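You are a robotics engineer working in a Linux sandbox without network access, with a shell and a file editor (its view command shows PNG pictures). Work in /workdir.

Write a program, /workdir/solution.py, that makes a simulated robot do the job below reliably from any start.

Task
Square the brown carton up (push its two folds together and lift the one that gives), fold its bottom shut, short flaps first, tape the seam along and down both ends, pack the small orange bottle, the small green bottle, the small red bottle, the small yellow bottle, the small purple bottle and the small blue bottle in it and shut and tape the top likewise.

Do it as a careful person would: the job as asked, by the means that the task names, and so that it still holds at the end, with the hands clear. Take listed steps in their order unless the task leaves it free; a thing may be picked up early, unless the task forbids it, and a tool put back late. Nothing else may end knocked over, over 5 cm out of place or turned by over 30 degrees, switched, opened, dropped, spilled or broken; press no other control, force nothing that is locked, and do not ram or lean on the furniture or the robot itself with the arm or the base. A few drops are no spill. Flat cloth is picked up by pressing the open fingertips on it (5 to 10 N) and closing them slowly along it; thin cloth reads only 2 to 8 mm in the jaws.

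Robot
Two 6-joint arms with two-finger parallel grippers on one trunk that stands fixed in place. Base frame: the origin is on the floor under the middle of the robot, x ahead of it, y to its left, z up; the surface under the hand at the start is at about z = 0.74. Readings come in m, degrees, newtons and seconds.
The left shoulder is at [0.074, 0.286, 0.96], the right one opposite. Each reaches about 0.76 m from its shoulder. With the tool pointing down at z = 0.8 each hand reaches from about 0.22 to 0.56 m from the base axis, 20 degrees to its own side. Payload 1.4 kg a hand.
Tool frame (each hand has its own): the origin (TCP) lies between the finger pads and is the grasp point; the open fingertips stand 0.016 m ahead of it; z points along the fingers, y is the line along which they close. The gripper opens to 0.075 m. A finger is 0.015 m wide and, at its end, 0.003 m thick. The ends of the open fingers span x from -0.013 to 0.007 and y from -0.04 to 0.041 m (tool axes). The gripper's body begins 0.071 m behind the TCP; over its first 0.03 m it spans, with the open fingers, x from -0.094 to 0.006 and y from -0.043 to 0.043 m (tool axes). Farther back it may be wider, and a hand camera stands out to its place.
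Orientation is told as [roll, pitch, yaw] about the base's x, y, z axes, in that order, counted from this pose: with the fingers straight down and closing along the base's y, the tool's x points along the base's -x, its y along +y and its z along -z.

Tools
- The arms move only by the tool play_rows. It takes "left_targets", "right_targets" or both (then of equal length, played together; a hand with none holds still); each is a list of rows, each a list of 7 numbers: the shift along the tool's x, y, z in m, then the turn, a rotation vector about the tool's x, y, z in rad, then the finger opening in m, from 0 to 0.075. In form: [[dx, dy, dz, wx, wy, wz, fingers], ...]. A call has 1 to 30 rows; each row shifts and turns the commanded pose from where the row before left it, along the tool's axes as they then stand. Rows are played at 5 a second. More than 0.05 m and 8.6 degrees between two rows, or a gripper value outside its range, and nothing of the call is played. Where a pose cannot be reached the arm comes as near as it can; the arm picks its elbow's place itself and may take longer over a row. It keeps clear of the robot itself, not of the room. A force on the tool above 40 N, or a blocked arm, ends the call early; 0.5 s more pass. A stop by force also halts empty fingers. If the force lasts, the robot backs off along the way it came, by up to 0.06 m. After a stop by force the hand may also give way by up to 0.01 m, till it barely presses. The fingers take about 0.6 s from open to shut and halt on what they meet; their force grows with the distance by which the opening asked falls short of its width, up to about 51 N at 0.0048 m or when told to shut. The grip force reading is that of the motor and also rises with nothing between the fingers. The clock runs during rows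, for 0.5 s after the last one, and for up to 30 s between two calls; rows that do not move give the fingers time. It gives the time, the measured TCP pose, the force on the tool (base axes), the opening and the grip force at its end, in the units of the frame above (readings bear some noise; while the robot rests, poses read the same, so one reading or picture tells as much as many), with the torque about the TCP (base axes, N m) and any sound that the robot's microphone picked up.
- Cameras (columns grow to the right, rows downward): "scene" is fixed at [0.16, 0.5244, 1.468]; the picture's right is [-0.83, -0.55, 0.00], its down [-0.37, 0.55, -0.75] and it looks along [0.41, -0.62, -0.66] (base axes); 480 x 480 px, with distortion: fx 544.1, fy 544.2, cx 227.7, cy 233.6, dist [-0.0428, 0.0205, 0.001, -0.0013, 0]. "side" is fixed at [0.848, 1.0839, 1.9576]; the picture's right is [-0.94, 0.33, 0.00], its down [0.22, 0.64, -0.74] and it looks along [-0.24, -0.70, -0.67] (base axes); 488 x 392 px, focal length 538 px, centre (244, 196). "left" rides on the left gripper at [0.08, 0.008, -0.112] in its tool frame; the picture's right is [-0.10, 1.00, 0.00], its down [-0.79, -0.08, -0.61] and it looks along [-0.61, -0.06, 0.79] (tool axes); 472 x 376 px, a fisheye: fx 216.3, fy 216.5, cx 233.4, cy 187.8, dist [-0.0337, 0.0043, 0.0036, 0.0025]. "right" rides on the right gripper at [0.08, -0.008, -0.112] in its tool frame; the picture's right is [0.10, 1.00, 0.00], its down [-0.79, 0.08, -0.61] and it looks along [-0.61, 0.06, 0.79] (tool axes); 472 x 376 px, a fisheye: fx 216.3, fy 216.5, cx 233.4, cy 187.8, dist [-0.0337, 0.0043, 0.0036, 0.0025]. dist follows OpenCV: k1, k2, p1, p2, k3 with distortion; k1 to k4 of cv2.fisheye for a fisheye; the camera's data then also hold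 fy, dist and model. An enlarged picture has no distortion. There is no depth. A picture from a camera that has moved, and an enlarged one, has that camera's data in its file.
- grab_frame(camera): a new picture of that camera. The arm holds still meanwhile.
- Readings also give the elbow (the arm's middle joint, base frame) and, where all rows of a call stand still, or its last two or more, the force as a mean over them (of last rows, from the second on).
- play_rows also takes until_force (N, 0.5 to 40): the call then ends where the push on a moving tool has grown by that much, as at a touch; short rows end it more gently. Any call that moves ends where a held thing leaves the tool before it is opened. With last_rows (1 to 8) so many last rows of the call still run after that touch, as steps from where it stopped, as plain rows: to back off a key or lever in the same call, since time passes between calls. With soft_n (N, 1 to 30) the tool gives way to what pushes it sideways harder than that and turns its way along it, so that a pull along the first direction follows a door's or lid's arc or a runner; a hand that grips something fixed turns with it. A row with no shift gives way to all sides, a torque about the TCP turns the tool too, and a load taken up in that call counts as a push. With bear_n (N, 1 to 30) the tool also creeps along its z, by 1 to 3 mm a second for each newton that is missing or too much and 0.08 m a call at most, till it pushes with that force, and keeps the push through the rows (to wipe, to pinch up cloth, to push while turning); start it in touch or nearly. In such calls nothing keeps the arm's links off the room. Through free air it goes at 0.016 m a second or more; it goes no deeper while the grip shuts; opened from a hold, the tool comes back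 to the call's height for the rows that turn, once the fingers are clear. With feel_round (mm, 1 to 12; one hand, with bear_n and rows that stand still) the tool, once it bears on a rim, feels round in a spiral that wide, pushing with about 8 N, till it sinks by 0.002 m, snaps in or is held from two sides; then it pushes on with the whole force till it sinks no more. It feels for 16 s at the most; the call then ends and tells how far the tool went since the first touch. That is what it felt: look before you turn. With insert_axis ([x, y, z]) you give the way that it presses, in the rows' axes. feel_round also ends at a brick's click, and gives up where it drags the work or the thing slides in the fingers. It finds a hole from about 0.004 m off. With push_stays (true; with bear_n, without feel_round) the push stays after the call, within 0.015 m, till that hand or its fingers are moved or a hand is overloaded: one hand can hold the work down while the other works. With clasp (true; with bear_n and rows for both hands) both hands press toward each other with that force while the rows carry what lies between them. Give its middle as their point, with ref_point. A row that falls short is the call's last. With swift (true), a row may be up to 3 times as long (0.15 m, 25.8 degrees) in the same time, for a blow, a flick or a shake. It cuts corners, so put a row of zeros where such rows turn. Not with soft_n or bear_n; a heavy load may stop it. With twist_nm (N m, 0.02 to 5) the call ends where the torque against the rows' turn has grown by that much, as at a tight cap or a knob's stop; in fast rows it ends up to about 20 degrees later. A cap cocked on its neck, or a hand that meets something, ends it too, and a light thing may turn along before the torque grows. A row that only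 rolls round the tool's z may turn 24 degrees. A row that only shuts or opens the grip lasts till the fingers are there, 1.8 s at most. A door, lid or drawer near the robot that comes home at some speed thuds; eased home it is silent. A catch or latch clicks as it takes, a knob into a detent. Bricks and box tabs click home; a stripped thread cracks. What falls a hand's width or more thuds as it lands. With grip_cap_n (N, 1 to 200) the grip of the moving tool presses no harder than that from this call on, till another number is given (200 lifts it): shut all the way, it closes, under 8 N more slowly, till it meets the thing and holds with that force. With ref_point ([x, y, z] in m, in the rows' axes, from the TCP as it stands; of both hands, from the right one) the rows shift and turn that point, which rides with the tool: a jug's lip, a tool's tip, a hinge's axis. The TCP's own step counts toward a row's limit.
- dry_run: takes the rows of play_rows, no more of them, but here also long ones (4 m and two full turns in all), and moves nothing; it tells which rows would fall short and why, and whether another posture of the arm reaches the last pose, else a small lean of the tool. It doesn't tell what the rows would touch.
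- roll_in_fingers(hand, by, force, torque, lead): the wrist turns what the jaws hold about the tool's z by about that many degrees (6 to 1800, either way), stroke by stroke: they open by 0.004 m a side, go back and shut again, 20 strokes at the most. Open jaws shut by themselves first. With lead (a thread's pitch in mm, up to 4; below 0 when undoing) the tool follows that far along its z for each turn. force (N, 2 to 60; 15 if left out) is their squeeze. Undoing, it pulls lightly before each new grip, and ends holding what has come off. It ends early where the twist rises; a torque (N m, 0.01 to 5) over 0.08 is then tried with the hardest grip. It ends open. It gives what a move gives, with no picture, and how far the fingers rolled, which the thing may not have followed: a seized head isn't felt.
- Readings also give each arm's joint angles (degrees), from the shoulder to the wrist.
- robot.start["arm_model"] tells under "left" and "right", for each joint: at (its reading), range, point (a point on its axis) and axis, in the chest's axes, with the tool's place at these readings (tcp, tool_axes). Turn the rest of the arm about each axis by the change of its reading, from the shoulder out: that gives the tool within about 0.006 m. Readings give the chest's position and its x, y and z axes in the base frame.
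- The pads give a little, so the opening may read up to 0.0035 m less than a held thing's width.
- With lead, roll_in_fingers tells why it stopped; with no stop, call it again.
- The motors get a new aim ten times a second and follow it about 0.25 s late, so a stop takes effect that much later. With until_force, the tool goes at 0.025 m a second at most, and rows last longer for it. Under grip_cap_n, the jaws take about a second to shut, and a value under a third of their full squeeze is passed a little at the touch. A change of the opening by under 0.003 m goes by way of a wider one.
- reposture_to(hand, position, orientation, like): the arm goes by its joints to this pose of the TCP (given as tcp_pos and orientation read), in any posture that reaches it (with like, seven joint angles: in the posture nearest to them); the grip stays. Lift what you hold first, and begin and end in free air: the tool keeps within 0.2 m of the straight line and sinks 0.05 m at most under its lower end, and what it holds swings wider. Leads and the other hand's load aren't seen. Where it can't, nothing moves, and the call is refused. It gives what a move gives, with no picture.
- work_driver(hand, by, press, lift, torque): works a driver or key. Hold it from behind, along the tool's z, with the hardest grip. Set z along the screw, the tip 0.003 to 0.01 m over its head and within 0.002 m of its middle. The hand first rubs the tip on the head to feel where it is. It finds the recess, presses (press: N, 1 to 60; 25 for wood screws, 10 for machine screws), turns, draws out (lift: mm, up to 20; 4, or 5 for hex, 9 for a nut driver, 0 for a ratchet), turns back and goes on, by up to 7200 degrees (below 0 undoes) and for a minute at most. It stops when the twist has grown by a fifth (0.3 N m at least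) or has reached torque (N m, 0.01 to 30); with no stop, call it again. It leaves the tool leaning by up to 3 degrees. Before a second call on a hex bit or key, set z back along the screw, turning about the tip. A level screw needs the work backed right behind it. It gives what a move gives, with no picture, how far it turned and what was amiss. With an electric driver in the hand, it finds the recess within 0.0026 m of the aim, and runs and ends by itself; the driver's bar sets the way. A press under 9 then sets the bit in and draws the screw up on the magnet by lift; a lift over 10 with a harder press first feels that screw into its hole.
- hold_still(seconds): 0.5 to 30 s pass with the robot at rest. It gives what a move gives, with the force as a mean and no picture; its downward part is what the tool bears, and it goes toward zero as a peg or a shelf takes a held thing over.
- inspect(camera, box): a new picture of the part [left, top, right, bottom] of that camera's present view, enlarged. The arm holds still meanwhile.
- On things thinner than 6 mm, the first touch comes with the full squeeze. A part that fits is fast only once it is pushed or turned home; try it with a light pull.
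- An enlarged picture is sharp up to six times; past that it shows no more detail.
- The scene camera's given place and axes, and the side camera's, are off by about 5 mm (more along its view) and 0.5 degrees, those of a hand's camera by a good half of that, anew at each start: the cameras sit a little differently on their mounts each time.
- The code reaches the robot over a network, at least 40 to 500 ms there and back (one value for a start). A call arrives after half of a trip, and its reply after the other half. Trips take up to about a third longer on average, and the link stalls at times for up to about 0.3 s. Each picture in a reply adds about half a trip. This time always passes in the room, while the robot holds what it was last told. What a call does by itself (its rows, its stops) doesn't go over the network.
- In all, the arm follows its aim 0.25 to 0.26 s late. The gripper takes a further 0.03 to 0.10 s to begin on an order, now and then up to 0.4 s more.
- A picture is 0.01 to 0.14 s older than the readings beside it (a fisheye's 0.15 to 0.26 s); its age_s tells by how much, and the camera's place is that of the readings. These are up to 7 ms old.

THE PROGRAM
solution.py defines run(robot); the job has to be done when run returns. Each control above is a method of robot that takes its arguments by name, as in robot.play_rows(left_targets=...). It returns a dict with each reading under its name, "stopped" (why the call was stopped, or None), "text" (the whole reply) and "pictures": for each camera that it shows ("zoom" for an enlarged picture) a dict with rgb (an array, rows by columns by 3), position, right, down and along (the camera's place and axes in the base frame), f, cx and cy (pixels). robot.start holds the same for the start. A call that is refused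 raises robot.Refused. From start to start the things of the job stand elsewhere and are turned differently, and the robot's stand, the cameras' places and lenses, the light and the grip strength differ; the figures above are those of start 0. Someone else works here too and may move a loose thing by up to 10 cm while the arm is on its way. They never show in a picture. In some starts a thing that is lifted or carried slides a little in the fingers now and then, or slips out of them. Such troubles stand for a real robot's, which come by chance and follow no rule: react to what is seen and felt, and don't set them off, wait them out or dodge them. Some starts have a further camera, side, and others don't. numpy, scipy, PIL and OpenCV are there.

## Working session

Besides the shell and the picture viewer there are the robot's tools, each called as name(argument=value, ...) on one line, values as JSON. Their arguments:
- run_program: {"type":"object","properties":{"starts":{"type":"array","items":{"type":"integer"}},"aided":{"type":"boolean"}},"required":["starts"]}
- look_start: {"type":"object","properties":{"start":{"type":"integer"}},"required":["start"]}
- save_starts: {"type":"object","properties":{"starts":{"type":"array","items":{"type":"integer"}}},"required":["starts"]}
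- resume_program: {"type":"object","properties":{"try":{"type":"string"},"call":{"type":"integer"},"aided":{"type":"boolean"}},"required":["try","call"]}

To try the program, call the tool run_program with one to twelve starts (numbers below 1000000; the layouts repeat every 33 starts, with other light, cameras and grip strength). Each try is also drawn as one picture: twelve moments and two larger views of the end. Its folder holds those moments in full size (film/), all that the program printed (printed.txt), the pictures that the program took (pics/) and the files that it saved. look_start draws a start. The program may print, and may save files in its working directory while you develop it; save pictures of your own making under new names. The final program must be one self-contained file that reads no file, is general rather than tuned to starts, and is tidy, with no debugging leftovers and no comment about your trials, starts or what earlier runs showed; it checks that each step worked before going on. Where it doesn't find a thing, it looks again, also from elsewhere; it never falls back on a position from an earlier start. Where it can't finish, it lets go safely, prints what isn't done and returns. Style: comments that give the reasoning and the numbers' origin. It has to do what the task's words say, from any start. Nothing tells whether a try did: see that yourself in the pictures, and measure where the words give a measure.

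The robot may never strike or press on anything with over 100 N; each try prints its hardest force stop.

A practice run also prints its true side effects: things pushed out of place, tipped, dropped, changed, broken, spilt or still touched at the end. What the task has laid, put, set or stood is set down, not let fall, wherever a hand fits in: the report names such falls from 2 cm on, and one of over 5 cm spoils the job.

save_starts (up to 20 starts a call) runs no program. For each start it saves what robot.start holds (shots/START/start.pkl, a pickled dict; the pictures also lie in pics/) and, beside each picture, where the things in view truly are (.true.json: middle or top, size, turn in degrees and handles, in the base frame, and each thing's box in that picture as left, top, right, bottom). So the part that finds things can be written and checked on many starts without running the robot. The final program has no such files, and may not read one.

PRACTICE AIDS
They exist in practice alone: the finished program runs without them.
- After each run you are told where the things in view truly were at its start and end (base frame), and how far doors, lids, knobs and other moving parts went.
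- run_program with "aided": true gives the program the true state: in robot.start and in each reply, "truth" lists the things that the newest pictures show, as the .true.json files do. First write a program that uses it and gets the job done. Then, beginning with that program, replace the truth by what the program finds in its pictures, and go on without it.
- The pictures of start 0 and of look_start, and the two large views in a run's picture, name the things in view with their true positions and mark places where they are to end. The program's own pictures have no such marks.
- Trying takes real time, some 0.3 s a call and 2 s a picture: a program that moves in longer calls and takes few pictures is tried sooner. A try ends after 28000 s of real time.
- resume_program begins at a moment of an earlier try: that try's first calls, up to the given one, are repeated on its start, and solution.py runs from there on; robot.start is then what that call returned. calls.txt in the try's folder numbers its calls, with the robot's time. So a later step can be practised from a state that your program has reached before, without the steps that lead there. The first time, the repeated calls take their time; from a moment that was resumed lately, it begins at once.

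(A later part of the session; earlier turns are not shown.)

```bash
cd /workdir; cat src/job1.py
```

```text
def check(ok, otherwise):
    if not ok:
        raise Trouble(otherwise)


def reach(hand, p):
    return np.hypot(p[0] - 0.06, p[1] - 0.3 * SIDE[hand])


def aimed(hand, p, lean, turn=0.0):
    return at(p, reaching(hand, p, lean, turn))


def backed(T, by):
    return T @ pose(-by * Z)


# At rest the hands are out of the scene camera's sight, which always stands to the left, and the right one overlooks the bottles.
REST = {"left": aimed("left", vec(0.16, 0.55, 0.98), 15), "right": aimed("right", vec(0.29, -0.38, 0.98), 12, 25)}


def rest(A, *hands):
    for hand in hands:
        A.travel(hand, REST[hand], OPEN)


def overlook(A, S, hand, y, lean=20):
    """Holds the hand's camera over the table. It looks 37 degrees ahead of the fingers, so only an upright hand sees the near edge."""
    A.travel(hand, at(vec(min(S.edge + 0.08, 0.4) + 0.002 * lean, y, 0.94), tool(lean, 0, 100 * (y - 0.3 * SIDE[hand]))), OPEN)


def lookouts(A, S, hand, ys):
    """Yields the cameras to look with: the scene camera and the hand's, again and again from other places."""
    yield from ("scene", hand)
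    for y, lean in zip(ys, (3, 30, 30, 3)):
        overlook(A, S, hand, y, lean)
        yield from ("scene", hand)


def flat(S):
    """Where the flat carton lies: on the table under the middle of its lower long wall, x toward the farther fold."""
    return S.rim @ inv(FLAT)


def find_flat(A, S):
    for name in ("scene", "left"):
        if name in HANDS:
            overlook(A, S, name, 0.1)
        S.rim, S.angles = pose(TABLE * Z, rot(Z, -90)) @ FLAT, np.r_[2, np.zeros(8)]
        S.find(S.view(name))
        try:
            cam = S.look(name, angles=np.zeros(5))[name]
        except Trouble:
            continue
        # The outline is the same half a turn on. The dark slots between the upper flaps lie 0.11 m from one fold only.
        slots = [grid(x + np.linspace(-0.01, 0.01, 21), np.outer((-1, 1), np.linspace(0.07, 0.108, 8)).ravel(), 0.009) for x in (0.028, 0.082)]
        here, there = (sample(cam["light"], project(cam, apply(flat(S), P)).reshape(21, -1, 2)).mean(1) for P in slots)
        if np.median(there) - there.min() > np.median(here) - here.min():
            S.rim = turned(S.rim, apply(flat(S), WIDE * X), Z, 180)
        return
    raise Trouble("the carton is not to be seen")


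def find_gun(A, S):
    for name in lookouts(A, S, "left", (0.3, 0.4, 0.15, 0.1)):
        S.gun = gun_in(S.view(name))
        if S.gun is not None:
            return
    raise Trouble("the tape gun is not to be seen")


def spot_bottles(S, name):
    """Notes the bottles that a new picture shows standing on the table. Away from its known place, a bottle's colour has to be plain."""
    cam, others = S.view(name), gun_solids(S.gun) + S.solids()
    found = [(cap, size, shares) for cap, size, shares in bottles_in(cam) if S.edge - 0.01 < cap[0] < S.edge + 0.45 and
             (name == "scene" or np.linalg.norm(cap - cam["position"]) < 0.42) and room((cap[None] - 0.09 * Z, 0), others) > 0.008]
    score = np.zeros((len(found), len(HUES)))
    for i, (cap, size, shares) in enumerate(found):
        for k, colour in enumerate(HUES):
            if colour in S.bottles:
                way = np.linalg.norm(cap - S.bottles[colour])
                score[i, k] = 1 + shares[k] if way < 0.035 else shares[k] * (1 - 2 * abs(size - 1)) * (way < 0.13) - 0.5
            elif colour not in S.packed:
                score[i, k] = shares[k] * (1 - 2 * abs(size - 1))
    seen = {list(HUES)[k]: found[i][:2] for i, k in zip(*linear_sum_assignment(score.clip(0), maximize=True)) if score[i, k] > 0.1}
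    S.bottles.update({colour: cap for colour, (cap, _) in seen.items()})
    spotted(S, name, cam, seen)  # DBG
    # The cap's size tells its distance from the hand about as well as the arm's reading does.
    return {colour: cam["position"] + (cap - cam["position"]) / np.sqrt(size) for colour, (cap, size) in seen.items()}


def find_bottles(A, S):
    for name in lookouts(A, S, "right", (-0.33, -0.28, -0.1, -0.12)):
        spot_bottles(S, name)
        missing = [colour for colour in HUES if colour not in S.bottles and colour not in S.packed]
        if not missing:
            return
    raise Trouble("the %s bottle is not to be seen standing" % missing[0])


def survey(A, S):
    rest(A, *HANDS)
    S.edge = table_edge(S.view("scene"))
    find_flat(A, S)
    overlook(A, S, "left", 0.27)
    overlook(A, S, "right", -0.15)
    S.edge = table_edge(S.look(*CAMERAS, angles=np.zeros(5))["scene"]) if not MOCK else S.edge
    find_gun(A, S)
    print("   gun", (S.gun[:3, 3] - TRUTH["blue tape gun"]["centre"]).round(3), round(yaw_of(S.gun) - TRUTH["blue tape gun"]["yaw"])) if "blue tape gun" in TRUTH else 0  # DBG
    find_bottles(A, S)


def work_place(S):
    """The rim's level pose while the carton stands: well on the table, and where both wrists keep 15 degrees from their limits."""
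    return pose(vec(np.interp(S.edge, (0.32, 0.4), (0.415, 0.475)), np.interp(S.edge, (0.32, 0.4), (0.02, -0.02)), 0), rot(Z, -155))


def pressing(hand, p):
    """A fingertip on p, as upright as the reach allows."""
    return aimed(hand, p, np.interp(reach(hand, p), (0.42, 0.62), (10, 35)))


def drags(S):
    """The ways on which the flat carton's middle is dragged to lie before the robot, bottom flaps toward it, 50 degrees at a time."""
    start, beside = flat(S) @ pose(WIDE * X), S.gun[1, 3] - 0.085
    end, turn = vec(max(0.48, S.edge + 0.145), np.clip(beside - 0.14, -0.015, 0.075), TABLE), wrap(-88 - yaw_of(start))
    if abs(turn) < 10 and np.abs(end - start[:3, 3]).max() < 0.022:
        return []
    way, count = [], 1 + int(abs(turn) / 50)
    for s in np.linspace(0, 1, 12 * count + 1):
        M = pose(start[:3, 3] + s * (end - start[:3, 3]), rot(Z, yaw_of(start) + s * turn))
        # Its corners swing out as it turns, and have to pass the gun.
        over = apply(M, grid((-0.135, 0.135), (-0.118, 0.118), 0))[:, 1].max() - beside
        way.append(shifted(M, -np.clip(over, 0, 0.2 * min(s, 1 - s)) * Y))
    return [way[12 * k:12 * k + 13] for k in range(count)]


def dragging(hand, way):
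    spot = way[len(way) // 2][1, :3] * SIDE[hand] * 0.085 + 0.01 * Z
    return [pressing(hand, apply(M, spot)) for M in way]


def lay_ready(A, S):
    for _ in range(6):
        if not drags(S):
            return
        for hand in HANDS:
            A.travel(hand, shifted(dragging(hand, drags(S)[0])[0], 0.05 * Z), 0)
        S.look(*HANDS, angles=np.zeros(5))
        for way in drags(S)[:1]:
            poses = {hand: dragging(hand, way) for hand in HANDS}
            A.both(*(shifted(poses[hand][0], 0.02 * Z) for hand in HANDS), speed=0.08)
            A.both(*(poses[hand][0] for hand in HANDS), (-5 * Z, -5 * Z), speed=0.04)
            # The pads grip the card twice as well as the card grips the table, which holds back with half the push.
            A.play({hand: [(b, 0, 2.5 * unit(apply(b, TIP) - apply(a, TIP) + 1e-6) - 5 * Z) for a, b in zip(p, p[1:])] for hand, p in poses.items()})
            state(A, "dragged")  # DBG
            A.ease_off(*HANDS)
            A.both(*(shifted(A.goal[hand], 0.06 * Z) for hand in HANDS), speed=0.08)
            S.rim = way[-1] @ inv(way[0]) @ S.rim
            S.look(*CAMERAS, shift=2.5, turn=12, angles=np.zeros(5))
    raise Trouble("the flat carton does not come along")


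# The point of the tool that goes to the middle of a bottle's cap: the fingertips then reach just past the cap.
CAP_GRIP = vec(0, 0, 0.009)


def cap_grip(A, cap, leans):
    """The roomiest grip on a cap, as upright and as straight from the shoulder as may be."""
    free = A.freedom("right", 0.06)
    grips = [at(cap, reaching("right", cap, lean, turn), CAP_GRIP) for lean in leans for turn in (0, 20, -20, 45, -45)]
    return max(grips, key=lambda T: min(0.02, *((free(U) * vec(1, 1, 1, 0.3)).min() for U in (T, hover(T), shifted(T, 0.02 * Z)))))


def hover(T):
    return shifted(backed(T, 0.05), 0.015 * Z)


def take_bottle(A, S, colour, leans):
    """Grips a bottle by its cap and lifts it. Returns the tool's pose as seen from the bottle's foot."""
    for again in range(6):
        if colour not in S.bottles:
            find_bottles(A, S)
        guess = S.bottles.pop(colour)
        T = cap_grip(A, guess, leans)
        S.bottles[colour] = guess
        A.travel("right", backed(hover(T), 0.03 * (again % 2)), 0.07)
        cap = spot_bottles(S, "right").get(colour)
        if cap is None:
            del S.bottles[colour]
        elif np.linalg.norm(cap - guess) < 0.035:
            T = shifted(T, cap - guess)
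            A.move("right", backed(T, 0.035), speed=0.08)
            A.settle("right")
            A.move("right", T, speed=0.05)
            A.settle("right", 0.003)
            hold = inv(pose(vec(*cap[:2], TABLE))) @ A.read("right")
            if 0.024 < A.fingers("right", 0) < 0.045 or MOCK:
                state(A, "gripped " + colour, ["right"]); S.view("right")  # DBG
                # The closing fingers have drawn the bottle to their middle.
                hold = hold @ pose(inv(hold)[1, 3] * Y)
                del S.bottles[colour]
                A.carry("right", np.c_[apply(inv(hold), grid(0, 0, (0.02, 0.045, 0.07))), np.full(3, 0.024)], weight=1.0, middle=apply(inv(hold), 0.045 * Z))
                A.move("right", shifted(T, 0.025 * Z), speed=0.06)
                return hold
            A.fingers("right", 0.065)
            A.move("right", hover(T))
    raise Trouble("the %s bottle could not be gripped" % colour)


def set_bottle(A, T, opening):
    A.move("right", T, push=-3.5 * Z, speed=0.03)
    state(A, "down", ["right"])  # DBG
    A.carry("right")
    A.ease_off("right")
    A.fingers("right", opening)


def busy(S):
    """Balls that cover what the carton and the right hand sweep below the height of the caps."""
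    ways, W = drags(S), work_place(S)
    last = ways[-1][-1] if ways else flat(S) @ pose(WIDE * X)
    sheet = grid(np.linspace(-0.135, 0.135, 8), np.linspace(-0.118, 0.118, 7), 0.05)
    points = np.vstack([apply(M, sheet) for M in sum(ways, [last])] + [apply(last, grid(np.linspace(0.05, 0.25, 6), np.linspace(-0.19, -0.07, 4), 0.05))])
    balls = [(points, np.zeros(len(points))), (apply(W, [vec(0, 0.05, TABLE)]), [0.158])]
    balls += [body("right", T) for way in ways for T in dragging("right", way)[::3]]
    return [np.concatenate(part) for part in zip(*balls)]


def make_room(A, S):
    """Stands those bottles aside that are in the way, or too far off to be gripped from above."""
    swept = busy(S)

    def spare(cap):
        return min(room(swept, [bottle_solid(cap)]), 0.565 - reach("right", cap))

    for _ in range(9):
        amiss = [colour for colour, cap in S.bottles.items() if spare(cap) < 0.022]
        if not amiss:
            return
        colour = min(amiss, key=lambda c: reach("right", S.bottles[c]))
        hold = take_bottle(A, S, colour, (20, 30, 40, 50, 60))
        origin = A.tip("right")
        free = A.freedom("right", 0.06)

        def holding(foot):
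            return pose(foot, rot(Z, bearing("right", foot) - bearing("right", origin))) @ hold

        def merit(foot):
            apart = min(np.linalg.norm(level(cap - foot)) for cap in S.bottles.values())
            least = min(spare(foot) - 0.015, apart - 0.055, 0.025)
            return (min(least, (free(shifted(holding(foot), 0.025 * Z)) * vec(1, 1, 1, 0.5)).min()) if least > 0 else least - 1) - 0.02 * np.linalg.norm(foot - origin)

        foot = max(grid(S.edge + np.arange(0.05, 0.33, 0.015), np.arange(-0.42, -0.05, 0.015), TABLE), key=merit)
        print("   spot", colour, origin.round(3), foot.round(3), round(merit(foot), 3))  # DBG
        A.travel("right", shifted(holding(foot), 0.025 * Z))
        A.settle("right", 0.004)
        set_bottle(A, holding(foot), 0.065)
        A.move("right", hover(A.goal["right"]), speed=0.08)
        S.bottles[colour] = foot + (TALL - CAP_TALL / 2) * Z
        check(colour in spot_bottles(S, "right"), "the %s bottle does not stand where it was put" % colour)
    raise Trouble("there is no room for the bottles")


def sweep_flap(A, S):
    """One stroke of the left fingertip, which takes the flap by its edge and over the top while the right one pins the carton."""
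    def scoop(p):
        return at(p, flat(S)[:3, :3] @ rot(X, 28) @ rot(Y, -15) @ DOWN)

    def places(up):
        angle = -S.angles[RIGHT]
        before = vec(0.125, -HIGH / 2 - FLAP * cosd(angle) - 0.016, max(FLAP * sind(angle) - 0.008, 0.003 + up))
        pin = at(vec(0.128, 0.026, 0.01 + up), rot(X, np.interp(flat(S)[0, 3], (0.46, 0.56), (8, 28))) @ rot(Y, 32) @ axes(-Z, x=-Y))
        return scoop(apply(flat(S), before)), flat(S) @ pin

    def stroke(angles, shares):
        # The push points 25 degrees inside the arc, which keeps the fingertip from going over the edge.
        pushes = [s * LONG_CREASE / FLAP / cosd(25) * (cosd(a) * away + sind(a) * Z) for a, s in zip(np.minimum(1.5 * angles, 65 - angles), shares)]
        A.play({"left": [(scoop(hinge + FLAP * (sind(a) * Z - cosd(a) * away) + slide * min(a / 20, 1) * Z), 0, f) for a, f in zip(angles, pushes)],
                "right": [(A.goal["right"], 0, -13 * Z - 0.6 * level(f)) for f in pushes]})
        state(A, "arc")  # DBG

    for hand, T in zip(HANDS, places(0.04)):
        A.travel(hand, T, 0)
    S.look(*HANDS, angles=(0, 0, 0, S.angles[RIGHT] / 8, 0))
    angle, away = max(-S.angles[RIGHT], 0), flat(S)[:3, 1]
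    A.both(*places(0.02), speed=0.06)
    for hand in HANDS:
        A.settle(hand, 0.003)
    if angle < 18:
        # That flap overhangs the short one under it by 4 mm, so a fingertip that stands on the table catches it alone.
        A.both(*places(0), (-2 * Z, -6 * Z), speed=0.04)
        state(A, "planted")  # DBG
        # A leaning finger jams when it is pushed along the table, so the carton is brought to the finger.
        A.move("right", shifted(A.goal["right"], -0.03 * away), push=-4 * Z - 3 * away, speed=0.03)
        A.both(scoop(A.tip("left")), shifted(A.goal["right"], -A.miss("right")), (4 * away, -13 * Z - away), speed=0.03)
        state(A, "in")  # DBG
        # The edge first slides down the finger's smooth side to its rubber tip.
        hinge, slide, angle = A.tip("left") + FLAP * away, 0.008, 0
    else:
        A.both(*places(0), (NONE, -13 * Z), speed=0.04)
        hinge, slide = apply(flat(S), vec(0.125, -HIGH / 2, -0.008)), 0
    for angles in np.linspace(angle, 118, 60).reshape(3, -1):
        stroke(angles, np.clip(0.5 + (angles - angle) / 8, 0, 1))
    A.robot.hold_still(seconds=6)
    stroke(np.linspace(110, 55, 8), np.linspace(0.8, 0, 8))
    A.move("left", shifted(A.goal["left"], 0.025 * Z - 0.04 * away), speed=0.08)
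    A.ease_off("right")
    A.move("right", shifted(A.goal["right"], 0.07 * Z), speed=0.08)
    S.rim, S.angles[RIGHT] = shifted(S.rim, ((hinge - S.rim[:3, 3]) @ away + 0.004) * away), -55
    S.look(*HANDS, angles=(0, 0, 0, 18, 0))


def raise_flap(A, S):
    """Bends the upper long bottom flap up, to have a handle on the flat carton. Below 50 degrees no hand can grip it."""
    for _ in range(5):
        if S.angles[RIGHT] < -50:
            return
        sweep_flap(A, S)
    raise Trouble("the flap does not come up")


def flap_grip(angle):
    """The right hand's grip on the raised flap of the flat carton, seen from the middle of that flap's crease."""
    return pose(0.047 * X, rot(X, angle)) @ at(vec(0, CARD / 2, 0.028), rot(Y, 38) @ axes(-Z, x=X))


def crease(square, side):
    """The middle of a long flap's crease, seen from the rim."""
    return pose(side * WIDE * vec(cosd(square), sind(square), 0))


def pinch(A, S, hand, grip, opening, **doubt):
    """Goes along the fingers to a flap and grips it. grip() gives the tool's pose from what is known of the carton."""
    for _ in range(4):
        guess = grip()
        A.travel(hand, backed(guess, 0.02 + opening), opening)
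        S.look("scene", hand, **doubt)
        if gap(grip(), guess)[0] < 0.03:
            A.move(hand, backed(grip(), 0.04), speed=0.08)
            A.settle(hand, 0.003)
            A.move(hand, grip(), speed=0.06)
            A.settle(hand, 0.003)
            if 0.001 < A.fingers(hand, 0) < 0.005:
                state(A, "pinched", [hand])  # DBG
                return
            A.fingers(hand, opening)
            A.move(hand, backed(grip(), 0.05), speed=0.08)
    raise Trouble("the %s hand has missed the flap" % hand)


def pinch_raised(A, S):
    pinch(A, S, "right", lambda: S.rim @ crease(S.angles[0], 1) @ flap_grip(S.angles[RIGHT]), 0.04, angles=(S.angles[0] / 15, 0, 0, 8, 0))


def pinch_other(A, S):
    """Between the short flaps a strip of the other long flap, 0.05 m wide, stands free even while the carton is flat."""
    grip = at(vec(0.047, -CARD / 2, 0.033), rot(Y, 36) @ axes(-Z, x=X))
    pinch(A, S, "left", lambda: S.rim @ crease(S.angles[0], -1) @ grip, 0.04, angles=(1, 0, 0, 5, 0), lift=0.8)


def stand_up(A, S):
    """Stands the flat carton up by its raised flap, bottom end up, and takes the opposite flap with the left hand."""
    rest(A, "left")
    pinch_raised(A, S)
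    start, lying, W, poses = flat(S) @ pose(WIDE * X), (S.rim, S.angles), work_place(S), [A.goal["right"]]
    for s in np.linspace(0, 1, 12):
        middle = start[:3, 3] + s * (W[:3, 3] + vec(0.025, 0.045, 0) - start[:3, 3])
        middle[2] = TABLE + 0.015 + (HIGH / 2 + FLAP) * sind(90 * s)
        S.rim = pose(middle, rot(Z, yaw_of(start) + s * wrap(-160 - yaw_of(start))) @ rot(X, 90 - 90 * s)) @ pose(HIGH / 2 * Z)
        poses.append(S.rim @ inv(lying[0]) @ poses[0])
    S.rim = shifted(S.rim, -0.01 * Z)
    try:
        A.move("right", poses, speed=0.1, spin=25)
        A.move("right", shifted(poses[-1], -0.01 * Z), speed=0.04)
        A.settle("right")
        state(A, "stood", ["right"])  # DBG
        pinch_other(A, S)
        check(A.width("right") > 0.001, "the flap has slipped from the right hand")
    except Trouble:
        # A flat carton does not stand by itself, so it is laid down again.
        A.fingers("left", 0.04)
        rest(A, "left")
        if A.width("right") > 0.001:
            A.move("right", poses[np.argmin([gap(T, A.goal["right"])[1] for T in poses])::-1], speed=0.08, spin=25)
        S.rim, S.angles = lying
        raise


def open_walls(A, S):
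    """Draws the long walls apart by the gripped flaps. Held 45 degrees past square for 20 s, the folds spring back to square."""
    rim, end, (first, raised) = S.rim, shifted(work_place(S), (TABLE + HIGH + FLAP + 0.005) * Z), S.angles[[0, RIGHT]]
    grips = {hand: inv(rim @ crease(first, -SIDE[hand])) @ A.goal[hand] for hand in HANDS}

    def draw(squares, rims, force):
        S.rim, S.angles[0] = end, min(0.7 * squares.max(), 90)
        A.play({hand: [(K @ crease(a, -SIDE[hand]) @ grips[hand], 0, -SIDE[hand] * force * min(1, a / 15) * K[:3, :3] @ vec(-sind(a), cosd(a), 0))
                       for a, K in zip(squares, rims)] for hand in HANDS})
        state(A, "drawn")  # DBG

    for shares in np.linspace(0.015, 1, 36).reshape(3, -1):
        draw(np.interp(shares, (0, 1), (first, 135)), [blend(rim, end, min(1.5 * s, 1)) for s in shares], 5)
    A.robot.hold_still(seconds=20)
    draw(np.linspace(130, 90, 10), [end] * 10, 0)
    A.both(*(shifted(A.goal[hand], -0.005 * Z) for hand in HANDS), (-Z, -Z), speed=0.03)
    A.fingers("left", 0.04)
    A.move("left", backed(A.goal["left"], 0.06))
    S.look("scene", "left")
    A.travel("left", shifted(A.goal["left"], 0.15 * Y))
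    # The raised flap is bent back 15 degrees past straight.
    hinge, T = S.rim @ crease(S.angles[0], 1), A.goal["right"]
    A.move("right", [turned(T, hinge[:3, 3], hinge[:3, 0], a) for a in np.linspace(0, 15 - raised, 10)], push=-3 * Z)
    state(A, "straight", ["right"])  # DBG
    S.angles[RIGHT] = -5
    A.move("right", turned(T, hinge[:3, 3], hinge[:3, 0], -raised))
    A.fingers("right", 0.05)
    A.move("right", backed(A.goal["right"], 0.06))


def square_up(A, S):
    if S.rim[2, 2] < 0.5:
        make_room(A, S)
        lay_ready(A, S)
        raise_flap(A, S)
        stand_up(A, S)
    else:
        pinch_raised(A, S)
        pinch_other(A, S)
    open_walls(A, S)
    S.look("scene", "right")
    state(A, "square", [])  # DBG
    check(abs(S.angles[0] - 90) < 10, "the carton has not stayed square")
```

```bash
cd /workdir; cat src/job2.py
```

```text
# The gun as balls, and the two grips on its handle. Only the second leaves the wrist room for the whole stroke.
GUN_BALLS = np.array([(*p, 0.031) for p in ROLL + ring(0.027, n=6)] + [(0.1, -0.025, 0, 0.028)] +
                     [(0.138, -0.045, z, 0.016) for z in (-0.014, 0.014)] + [(x, -0.018, 0, 0.017) for x in (-0.05, -0.08, -0.11, -0.14)])
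CARRY_GRIP = at(vec(-0.052, -0.018, -0.018), rot(Y, -25) @ DOWN)
WORK_GRIP = at(vec(-0.047, -0.018, -0.018), rot(Z, 180) @ DOWN)
GUN_WEIGHT = 4.3


def gun_stand(S):
    """Where the gun lies ready: at the table's edge, turned so far that the wrist gets round to the working grip."""
    p = vec(max(S.edge + 0.035, 0.27), min(0.27, S.gun_home[1, 3] - 0.045), TABLE + GUN_HEIGHT)
    return at(p, rot(Z, bearing("left", p) + 72), level(WORK_GRIP[:3, 3]))


def take_gun(A, S, grip):
    for _ in range(5):
        guess = S.gun
        A.travel("left", shifted(guess @ grip, 0.1 * Z), 0.06)
        S.gun = gun_in(S.view("left"))
        if S.gun is None:
            S.gun = guess
            find_gun(A, S)
        elif (gap(S.gun, guess) < vec(0.025, 12)).all():
            T = S.gun @ grip
            print("   gun", (S.gun[:3, 3] - TRUTH["blue tape gun"]["centre"]).round(3), round(yaw_of(S.gun) - TRUTH["blue tape gun"]["yaw"])) if not MOCK else 0  # DBG
            A.move("left", backed(T, 0.045), speed=0.08)
            A.settle("left")
            A.move("left", T, speed=0.06)
            A.settle("left")
            if 0.019 < A.fingers("left", 0) < 0.026 or MOCK:
                lay, S.gun = S.gun, None
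                A.carry("left", np.c_[apply(inv(grip), GUN_BALLS[:, :3]), GUN_BALLS[:, 3]], weight=GUN_WEIGHT, middle=apply(inv(grip), 0.02 * X))
                A.move("left", shifted(T, 0.03 * Z), speed=0.06)
                state(A, "lifted", ["left"])  # DBG
                return lay
            A.fingers("left", 0.06)
    raise Trouble("the tape gun could not be gripped")


def put_gun(A, S, G, grip):
    A.point["left"] = TIP
    A.travel("left", shifted(G @ grip, 0.025 * Z))
    A.settle("left", 0.003)
    A.move("left", G @ grip, push=-GUN_WEIGHT * Z, speed=0.03)
    A.carry("left")
    A.push["left"] = NONE
    A.ease_off("left")
    A.fingers("left", 0.06)
    state(A, "put", ["left"])  # DBG
    S.gun = G
    A.move("left", backed(G @ grip, 0.07), speed=0.08)


def ready_gun(A, S):
    S.gun_home = take_gun(A, S, CARRY_GRIP)
    put_gun(A, S, gun_stand(S), CARRY_GRIP)


def return_gun(A, S):
    take_gun(A, S, CARRY_GRIP)
    put_gun(A, S, S.gun_home, CARRY_GRIP)
    rest(A, *HANDS)


def facing(flap, angle):
    return OUT[flap] * cosd(angle) + Z * sind(angle)


def flap_point(flap, angle, along, depth, off):
    """A point at off over a flap's outer face, seen from the rim."""
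    hinge = LONG * OUT[flap] - CARD * Z + along * Y if flap < RIGHT else WIDE * OUT[flap] + along * X
    return hinge + depth * facing(flap, angle + 90) + (CARD + off) * facing(flap, angle)


class Fold:
    """A fingertip's work on one flap. lean gives the tool's axes, seen from the rim, for each angle of the flap."""

    def __init__(self, S, hand, flap, along, depth, lean, finger=0.0):
        self.S, self.A, self.hand, self.other = S, S.arms, hand, HANDS[hand == "left"]
        self.flap, self.aim, self.spot, self.lean, self.finger = flap, vec(along, depth), vec(along, depth), lean, finger
        self.opening, self.rest = min(2 * abs(finger), OPEN), 0.0

    def corner(self, angle):
        return TIP + vec(-0.005 * np.tanh(4 * facing(self.flap, angle) @ self.lean(angle)[:, 0]), self.finger, 0)

    def place(self, angle, off=0.0):
        return self.S.rim @ at(flap_point(self.flap, angle, *self.spot, off), self.lean(angle), self.corner(angle))

    def force(self, angle, brace):
        moment = (SHORT_CREASE if self.flap < RIGHT else LONG_CREASE) * np.clip(0.3 + (angle - self.rest) / (20 + self.rest / 2), 0, 1)
        # A push that slants downward helps to keep the carton in its place. With no hand to brace it, it has to be nearly plumb.
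        way = np.clip(angle + 15, 0 if brace else 76, 90)
        return -moment / self.spot[1] / cosd(way - angle) * self.S.rim[:3, :3] @ facing(self.flap, way)

    def touching(self):
        """Where the fingertip is on the flap, and the flap's angle that follows from it."""
        p = apply(inv(self.S.rim) @ self.A.read(self.hand), self.corner(self.S.angles[self.flap])) - flap_point(self.flap, 0, 0, 0, -CARD)
        depth = np.hypot(p @ OUT[self.flap], p[2])
        return vec(p[1] if self.flap < RIGHT else p[0], depth), atan2d(-p @ OUT[self.flap], p[2]) + np.degrees(CARD / depth)

    def come(self, *cameras):
        self.spot = self.aim
        self.A.travel(self.hand, shifted(self.place(self.S.angles[self.flap], 0.028), 0.01 * Z), self.opening)
        self.S.look(self.hand, *cameras, shift=1, turn=4)

    def land(self, weight, brace):
        A, self.rest = self.A, self.S.angles[self.flap]
        A.move(self.hand, [self.place(self.rest, off) for off in (0.016, 0.006)], speed=0.06)
        A.settle(self.hand)
        state(A, "ready %d" % self.flap)  # DBG
        A.play({self.hand: A.path(self.hand, self.place(self.rest), push=self.force(self.rest, brace)),
                self.other: A.path(self.other, push=-weight * Z - brace * level(self.force(self.rest, brace)))})

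    def bend(self, end, weight=0.0, brace=0.0):
        """Bends the flap to end. The other hand bears down with weight, and meets the share brace of the sideways push."""
        A, S, angle = self.A, self.S, self.S.angles[self.flap]
        if not A.push[self.hand].any():
            self.land(weight, brace)
        # Under this load the wrists' play lets the flap stay up to 25 degrees behind the readings, so the hand looks after each part of the arc.
        for _ in range(8):
            angles = np.linspace(angle, min(angle + 28, end + 3), 7)[2:]
            A.play({self.hand: [(self.place(a), self.opening, self.force(a, brace)) for a in angles],
                    self.other: [(A.goal[self.other], A.grip[self.other], -weight * Z - brace * level(self.force(a, brace))) for a in angles]})
            S.angles[self.flap] = self.touching()[1]
            S.look(self.hand, shift=0.7, turn=3, angles=np.where(np.arange(5) == self.flap, 8, 2))
            spot, angle = self.touching()
            state(A, "fold %.0f %.0f %s" % (angles[-1], angle, (spot * 1000).round()))  # DBG
            self.spot, S.angles[self.flap] = spot + np.clip(self.aim - spot, -0.003, 0.003), angle
            check(0.018 < spot[1] < FLAP + 0.004, "the fingertip has slid off its place on the flap")
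            if angle > end - 4 or end - 10 < angle < angles[0]:
                break
        if not MOCK: zoom(A.robot, "scene", self.S.rim[:3, 3], 0.16)  # DBG
        check(angle > end - 10, "the flap does not go down")
        folded(self.S, self.flap, end)  # DBG
        return abs(spot[1] - self.aim[1])

    def release(self):
        """Follows the flap up till it has sprung back, to a good half of its angle, and lifts off."""
        angle, push = self.S.angles[self.flap], self.A.push[self.hand]
        self.S.angles[self.flap] = 0.55 * angle
        self.A.play({self.hand: [(self.place(angle * (0.5 + s / 2)), self.opening, s * s * push) for s in np.linspace(0.9, 0, 9)]})
        self.A.move(self.hand, shifted(self.place(angle / 2, 0.012), 0.008 * Z), speed=0.06)

    def shut(self, weight, brace):
        """Bends the flap flat with an open hand, whose other finger has to land on the opposite flap."""
        for _ in range(4):
            if self.bend(92, weight, brace) < 0.008:
                return
            self.release()
            self.come()
        raise Trouble("the fingers do not come down on both flaps")


def from_left(lean):
    """The tool's axes, seen from the rim, when it leans to the left with its camera on that side."""
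    return rot(X, lean) @ axes(-Z, x=-Y)


def fold_short(A, S):
    """Folds the short flaps in, and leaves one finger of the left hand standing on each."""
    far = Fold(S, "left", FAR, -0.005, 0.043, lambda a: rot(Y, 8 - a / 11) @ from_left(32 - a / 22), 0.0375)

    def anchor():
        return S.rim @ at(flap_point(FAR, S.angles[FAR], 0.008, 0.02, -CARD / 2), far.lean(0))

    # A crease takes ten times the force that slides the carton, so the left hand holds the far end meanwhile.
    A.travel("left", backed(anchor(), 0.08), 0.06)
    S.look("scene", "left")
    pinch(A, "left", anchor())
    near = Fold(S, "right", NEAR, 0.026, 0.031, lambda a: rot(Z, 160) @ tool(54 - a / 25, a / 30 - 22, 108), -0.0385)
    near.come("scene")
    near.bend(92, 0, 1)
    A.fingers("left", OPEN)
    A.move("left", far.place(S.angles[FAR], 0.018), speed=0.08)
    S.look("left", shift=0.7, turn=4)
    far.shut(5, 0.8)


def fold_long(A, S):
    """Folds the long flaps over the short ones, and leaves one finger of the right hand standing on each."""
    back = S.rim[:3, 0]
    A.both(None, [shifted(A.goal["right"], d) for d in (0.01 * Z + 0.008 * back, 0.025 * Z + 0.07 * back)], (-7 * Z, NONE))
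    # A fingertip grips only within 38 degrees of a face's normal, so it comes upright as its flap goes down.
    right = Fold(S, "right", RIGHT, 0.013, 0.04, lambda a: rot(Z, 160) @ tool(8 - a / 20, np.interp(a, (0, 50, 88), (-54, -50, -27)), np.interp(a, (50, 88), (-40, 7))))
    right.come()
    right.bend(48, 7, 0.9)
    # From here on the long flap keeps the short ones down.
    A.both(None, None, (-6 * Z, 0.8 * right.force(48, 0)))
    A.move("left", backed(A.goal["left"], 0.09), speed=0.08)
    right.bend(90)
    A.move("right", push=-12 * Z)
    state(A, "right down")  # DBG
    left = Fold(S, "left", LEFT, 0.044, 0.042, lambda a: rot(Y, a / 4) @ from_left(np.interp(a, (20, 90), (55, 29))) @ rot(Z, 25))
    left.come()
    left.bend(90, 12, 0.8)
    # The right hand lets its flap rise and takes it down again with open fingers, so that the second one lands on the left flap.
    A.move("right", push=-5 * Z)
    right.release()
    both = Fold(S, "right", RIGHT, -0.06, 0.036, lambda a: rot(Z, 238) @ rot(Y, -34) @ DOWN, -0.037)
    both.come()
    both.bend(90, 8, 0.6)
    A.both(None, None, (-3 * Z, -13 * Z))
    A.move("left", shifted(A.goal["left"], 0.04 * Z), speed=0.04)
    state(A, "held")  # DBG


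def tape(A, S):
    """Rolls one strip up the near end, along the seam and down the far end, while the right hand holds the carton down."""
    take_gun(A, S, WORK_GRIP)
    A.point["left"] = apply(inv(WORK_GRIP), ROLLER)
    S.look("scene", "right", shift=0.7, turn=4, angles=(1, 0, 0, 3, 3))
    seam = S.rim @ pose(NONE, rot(Z, 180))
    ahead, end = seam[:3, 0], LONG + CARD + 0.012

    def gun(s, z, lean, y=0.0):
        return seam @ at(vec(s, y, z), rot(Y, lean) @ np.column_stack([-Z, -X, Y]), ROLLER) @ WORK_GRIP

    def where(tag):  # DBG
        state(A, "%s %s" % (tag, apply(inv(seam), A.tip("left")).round(3)), ["left"])  # DBG

    A.travel("left", gun(-end - 0.03, -0.06, -15))
    A.move("left", gun(-end - 0.01, -0.06, -15), speed=0.05)
    A.settle("left")
    A.both(gun(-end, -0.06, -15), None, (5.5 * ahead, -13 * Z - 3 * ahead), speed=0.02)
    where("wall")  # DBG
    if not MOCK: zoom(A.robot, "scene", apply(seam, -0.08 * X), 0.13)  # DBG
    for z in (-0.035, -0.01):
        A.follow({"left": A.path("left", gun(-end, z, -15), push=5.5 * ahead + Z, speed=0.025)}, "left", normal=ahead)
        where("up")  # DBG
    A.both(gun(-end, 0.018, -12), None, (2.5 * ahead + Z, -13 * Z), speed=0.025)
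    where("edge")  # DBG
    A.move("left", gun(-0.07, 0.022, -12), push=ahead, speed=0.03)
    A.trim["left"] = level(A.trim["left"])
    A.move("left", gun(-0.066, 0.016, -10), push=ahead - 8 * Z, speed=0.02)
    where("top")  # DBG
    A.follow({"left": A.path("left", gun(-0.052, 0.016, -10), push=2 * ahead - 9 * Z, speed=0.02)}, "left", normal=Z)
    where("top")  # DBG
    if not MOCK: zoom(A.robot, "scene", apply(seam, -0.05 * X), 0.13)  # DBG
    # The roller and the tape now hold the flaps, and the right hand makes way.
    A.ease_off("right")
    A.move("right", backed(A.goal["right"], 0.04), speed=0.05)
    hold = seam @ at(vec(-0.02, -0.04, CARD), rot(Z, 70) @ rot(Y, -28) @ DOWN)
    A.travel("right", shifted(hold, 0.03 * Z - 0.08 * seam[:3, 1]), 0)
    for s, lean in ((-0.01, 5), (0.03, 15), (0.066, 52)):
        A.follow({"left": A.path("left", gun(s, 0.016, lean), push=2 * ahead - 8 * Z, speed=0.03, spin=15)}, "left", normal=Z)
        where("top")  # DBG
    A.travel("right", shifted(hold, 0.015 * Z))
    A.settle("right", 0.003)
    A.move("right", hold, push=-14 * Z, speed=0.03)
    A.move("left", [gun(0.085, 0.014, 52), gun(end + 0.006, 0.008, 52)], push=2 * ahead - 3 * Z, speed=0.03)
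    where("over")  # DBG
    A.move("left", gun(end + 0.004, -0.012, 52), push=-2 * Z, speed=0.03)
    A.trim["left"] = NONE
    A.both(gun(end, -0.018, 52), None, (-6 * ahead - 2 * Z, -14 * Z + 3 * ahead), speed=0.02)
    where("far")  # DBG
    for z in (-0.045, -0.07, -0.09):
        A.follow({"left": A.path("left", gun(end, z, 54), push=-6 * ahead - 2 * Z, speed=0.03)}, "left", normal=ahead)
        where("down")  # DBG
    # Drawn away from the wall with the gun tipped back, the tape runs over the blade.
    A.both(gun(end + 0.02, -0.09, 45), None, (NONE, -14 * Z), speed=0.03, spin=20)
    for s, lean in ((0.04, 30), (0.06, 15), (0.08, 0), (0.1, -15)):
        where("off")  # DBG
        if "snap" not in A.heard:
            A.move("left", gun(end + s, -0.095, lean), speed=0.03, spin=20)
    where("off")  # DBG
    A.heard = ""
    A.ease_off("right")
    A.move("right", backed(A.goal["right"], 0.05), speed=0.06)
    rest(A, "right")
    put_gun(A, S, gun_stand(S), WORK_GRIP)
    for e in (ahead, -ahead):  # DBG
        if not MOCK: A.travel("right", viewpoint(A, "right", S.rim[:3, 3] + 0.085 * e - 0.04 * Z, e), OPEN); S.view("right")  # DBG
    if not MOCK: rest(A, *HANDS); zoom(A.robot, "scene", S.rim[:3, 3], 0.13)  # DBG


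def clasp(A, S, depth, end, roll=0.0, squeeze=4.5):
    """Takes the carton between the hands at depth under its rim, rolls it about that line, and brings it to the level pose end.

    The two fingertips of the open left hand turn it; the shut right hand is the bearing on the other side.
    """
    def middle():
        return pose(apply(S.rim, -depth * Z), axes(Z, y=-S.rim[:3, 1]))

    def hands(M, s, off=0.0):
        wall = (WIDE + CARD + off) * Y
        return (M @ at(wall + off * Z, rot(Y, roll * (s - 0.5)) @ rot(X, -54) @ axes(-Z, x=Y), TIP - 0.005 * X),
                M @ at(off * Z - wall, rot(Y, roll * (s - 0.5) / 5 - 24) @ rot(X, 48) @ axes(-Z, x=Y), TIP + 0.005 * X))

    for hand, T, opening in zip(HANDS, hands(middle(), 0, 0.03), (OPEN, 0)):
        A.travel(hand, T, opening)
    S.look(*CAMERAS, angles=(1, 2, 2, 2, 2))
    start = middle()
    A.both(*(shifted(T, -0.01 * Z) for T in hands(start, 0, 0.01)), speed=0.06)
    for hand in HANDS:
        A.settle(hand, 0.003)
    A.both(*hands(start, 0), np.outer((-1, 1), squeeze * start[:3, 1]), speed=0.02)
    state(A, "clasped")  # DBG
    grip, paths = inv(start) @ S.rim, {hand: [] for hand in HANDS}
    for s, lift in [(0, 0.004), (0, 0.008)] + [(s, 0.012) for s in np.linspace(0, 1, 21)] + [(1, 0.006), (1, 0), (1, -0.004)]:
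        M = blend(start, shifted(end, start[2, 3] * Z), s)
        S.rim = M @ pose(NONE, rot(Y, roll * s)) @ grip
        S.seat()
        for hand, T in zip(HANDS, hands(shifted(middle(), lift * bool(roll) * Z), s)):
            paths[hand].append((T, A.grip[hand], -SIDE[hand] * squeeze * M[:3, 1]))
    for part in (slice(0, 9), slice(9, 16), slice(16, 23), slice(23, None)):
        A.follow({hand: path[part] for hand, path in paths.items()}, *HANDS, normal=end[:3, 1])
        if not MOCK: zoom(A.robot, "scene", start[:3, 3], 0.16)  # DBG
        state(A, "rolled")  # DBG
    A.ease_off(*HANDS)
    A.both(*hands(middle(), 1, 0.03), speed=0.05)


def turn_over(A, S):
    """Stands the carton on its taped end, by two quarter turns: that is as far as the left wrist rolls."""
    S.rim, S.angles = S.rim @ pose(-HIGH * Z, rot(Y, 180)), np.r_[180 - S.angles[0], np.zeros(4), np.full(4, 90)]
    for depth in (0.056, 0.045):
        clasp(A, S, depth, work_place(S) @ pose(NONE, rot(Z, 180)), -90)
    rest(A, "left")
    S.look("scene", "right")


# Where the bottles' feet go, seen from the rim: 3 to 4 mm from the walls, and the corners first, which leaves the middle 13 mm a side.
SLOTS = [(-0.055, -0.031), (-0.055, 0.031), (0.055, -0.031), (0.055, 0.031), (0, -0.031), (0, 0.027)]


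def stow(A, S, hold, slot):
    """Stands the held bottle in the carton. The hand only fits near the middle, so the bottle leans that way till it is let go."""
    def holding(foot, tilt, yaw):
        return S.rim @ pose(foot + (CARD - HIGH + ROUND * sind(np.hypot(*tilt))) * Z, rot(X, tilt[0]) @ rot(Y, tilt[1]) @ rot(Z, yaw - yaw_of(hold))) @ hold

    def merit(foot, tilt, yaw):
        T = holding(foot, tilt, yaw)
        return min(room(body("right", shifted(T, 0.006 * Z), 0.036), walls), margin("right", shifted(T, 0.06 * Z)) / 1500) - 0.0005 * np.hypot(*tilt)

    foot, entry, walls = vec(*slot, 0), vec(0.3 * slot[0], 0.75 * slot[1], 0), S.solids()
    tilts = grid(np.arange(-10, 11, 2.5), np.arange(-10, 11, 2.5), 0)[:, :2]
    tilt, yaw = max(((t, yaw) for t in tilts for yaw in (0, -20, 20, -40, 40, 80)), key=lambda c: merit(foot, *c))
    first = max(tilts, key=lambda t: merit(entry, t, yaw))
    print("   stow", slot, tilt, yaw, first, round(merit(foot, tilt, yaw) * 1000))  # DBG
    # Over the flaps the arm reaches only with the bottle leaning toward it.
    A.travel("right", holding(entry + 0.2 * Z, (-6, 22), yaw))
    S.look("scene", "right", shift=1, turn=4, angles=(1, 2, 2, 2, 2))
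    A.move("right", [holding(entry + 0.2 * Z, (-6, 22), yaw), holding(entry + 0.122 * Z, first / 2 + (0, 6), yaw)], speed=0.08)
    S.look("right", shift=0.5, turn=2, angles=(0, 1, 1, 1, 1))
    A.move("right", holding(entry + 0.118 * Z, first / 2 + (0, 6), yaw), speed=0.05)
    A.settle("right")
    for T in (holding(entry + 0.07 * Z, first, yaw), holding(entry + 0.012 * Z, first, yaw), holding(foot + 0.008 * Z, tilt, yaw)):
        A.follow({"right": A.path("right", T, speed=0.05)}, "right")
        state(A, "in", ["right"])  # DBG
    set_bottle(A, holding(foot, tilt, yaw), 0.044)
    A.move("right", [shifted(A.goal["right"], 0.025 * Z), holding(entry + 0.11 * Z, (0, 6), yaw)], speed=0.06)
    S.view("right"); stowed(S)  # DBG


def pack(A, S):
    for colour, slot in zip(HUES, SLOTS):
        if colour not in S.packed:
            stow(A, S, take_bottle(A, S, colour, (12, 20, 28)), slot)
            S.packed.append(colour)
    rest(A, "right")


STEPS += [ready_gun, fold_short, fold_long, tape, turn_over, pack, fold_short, fold_long, tape, return_gun]
```

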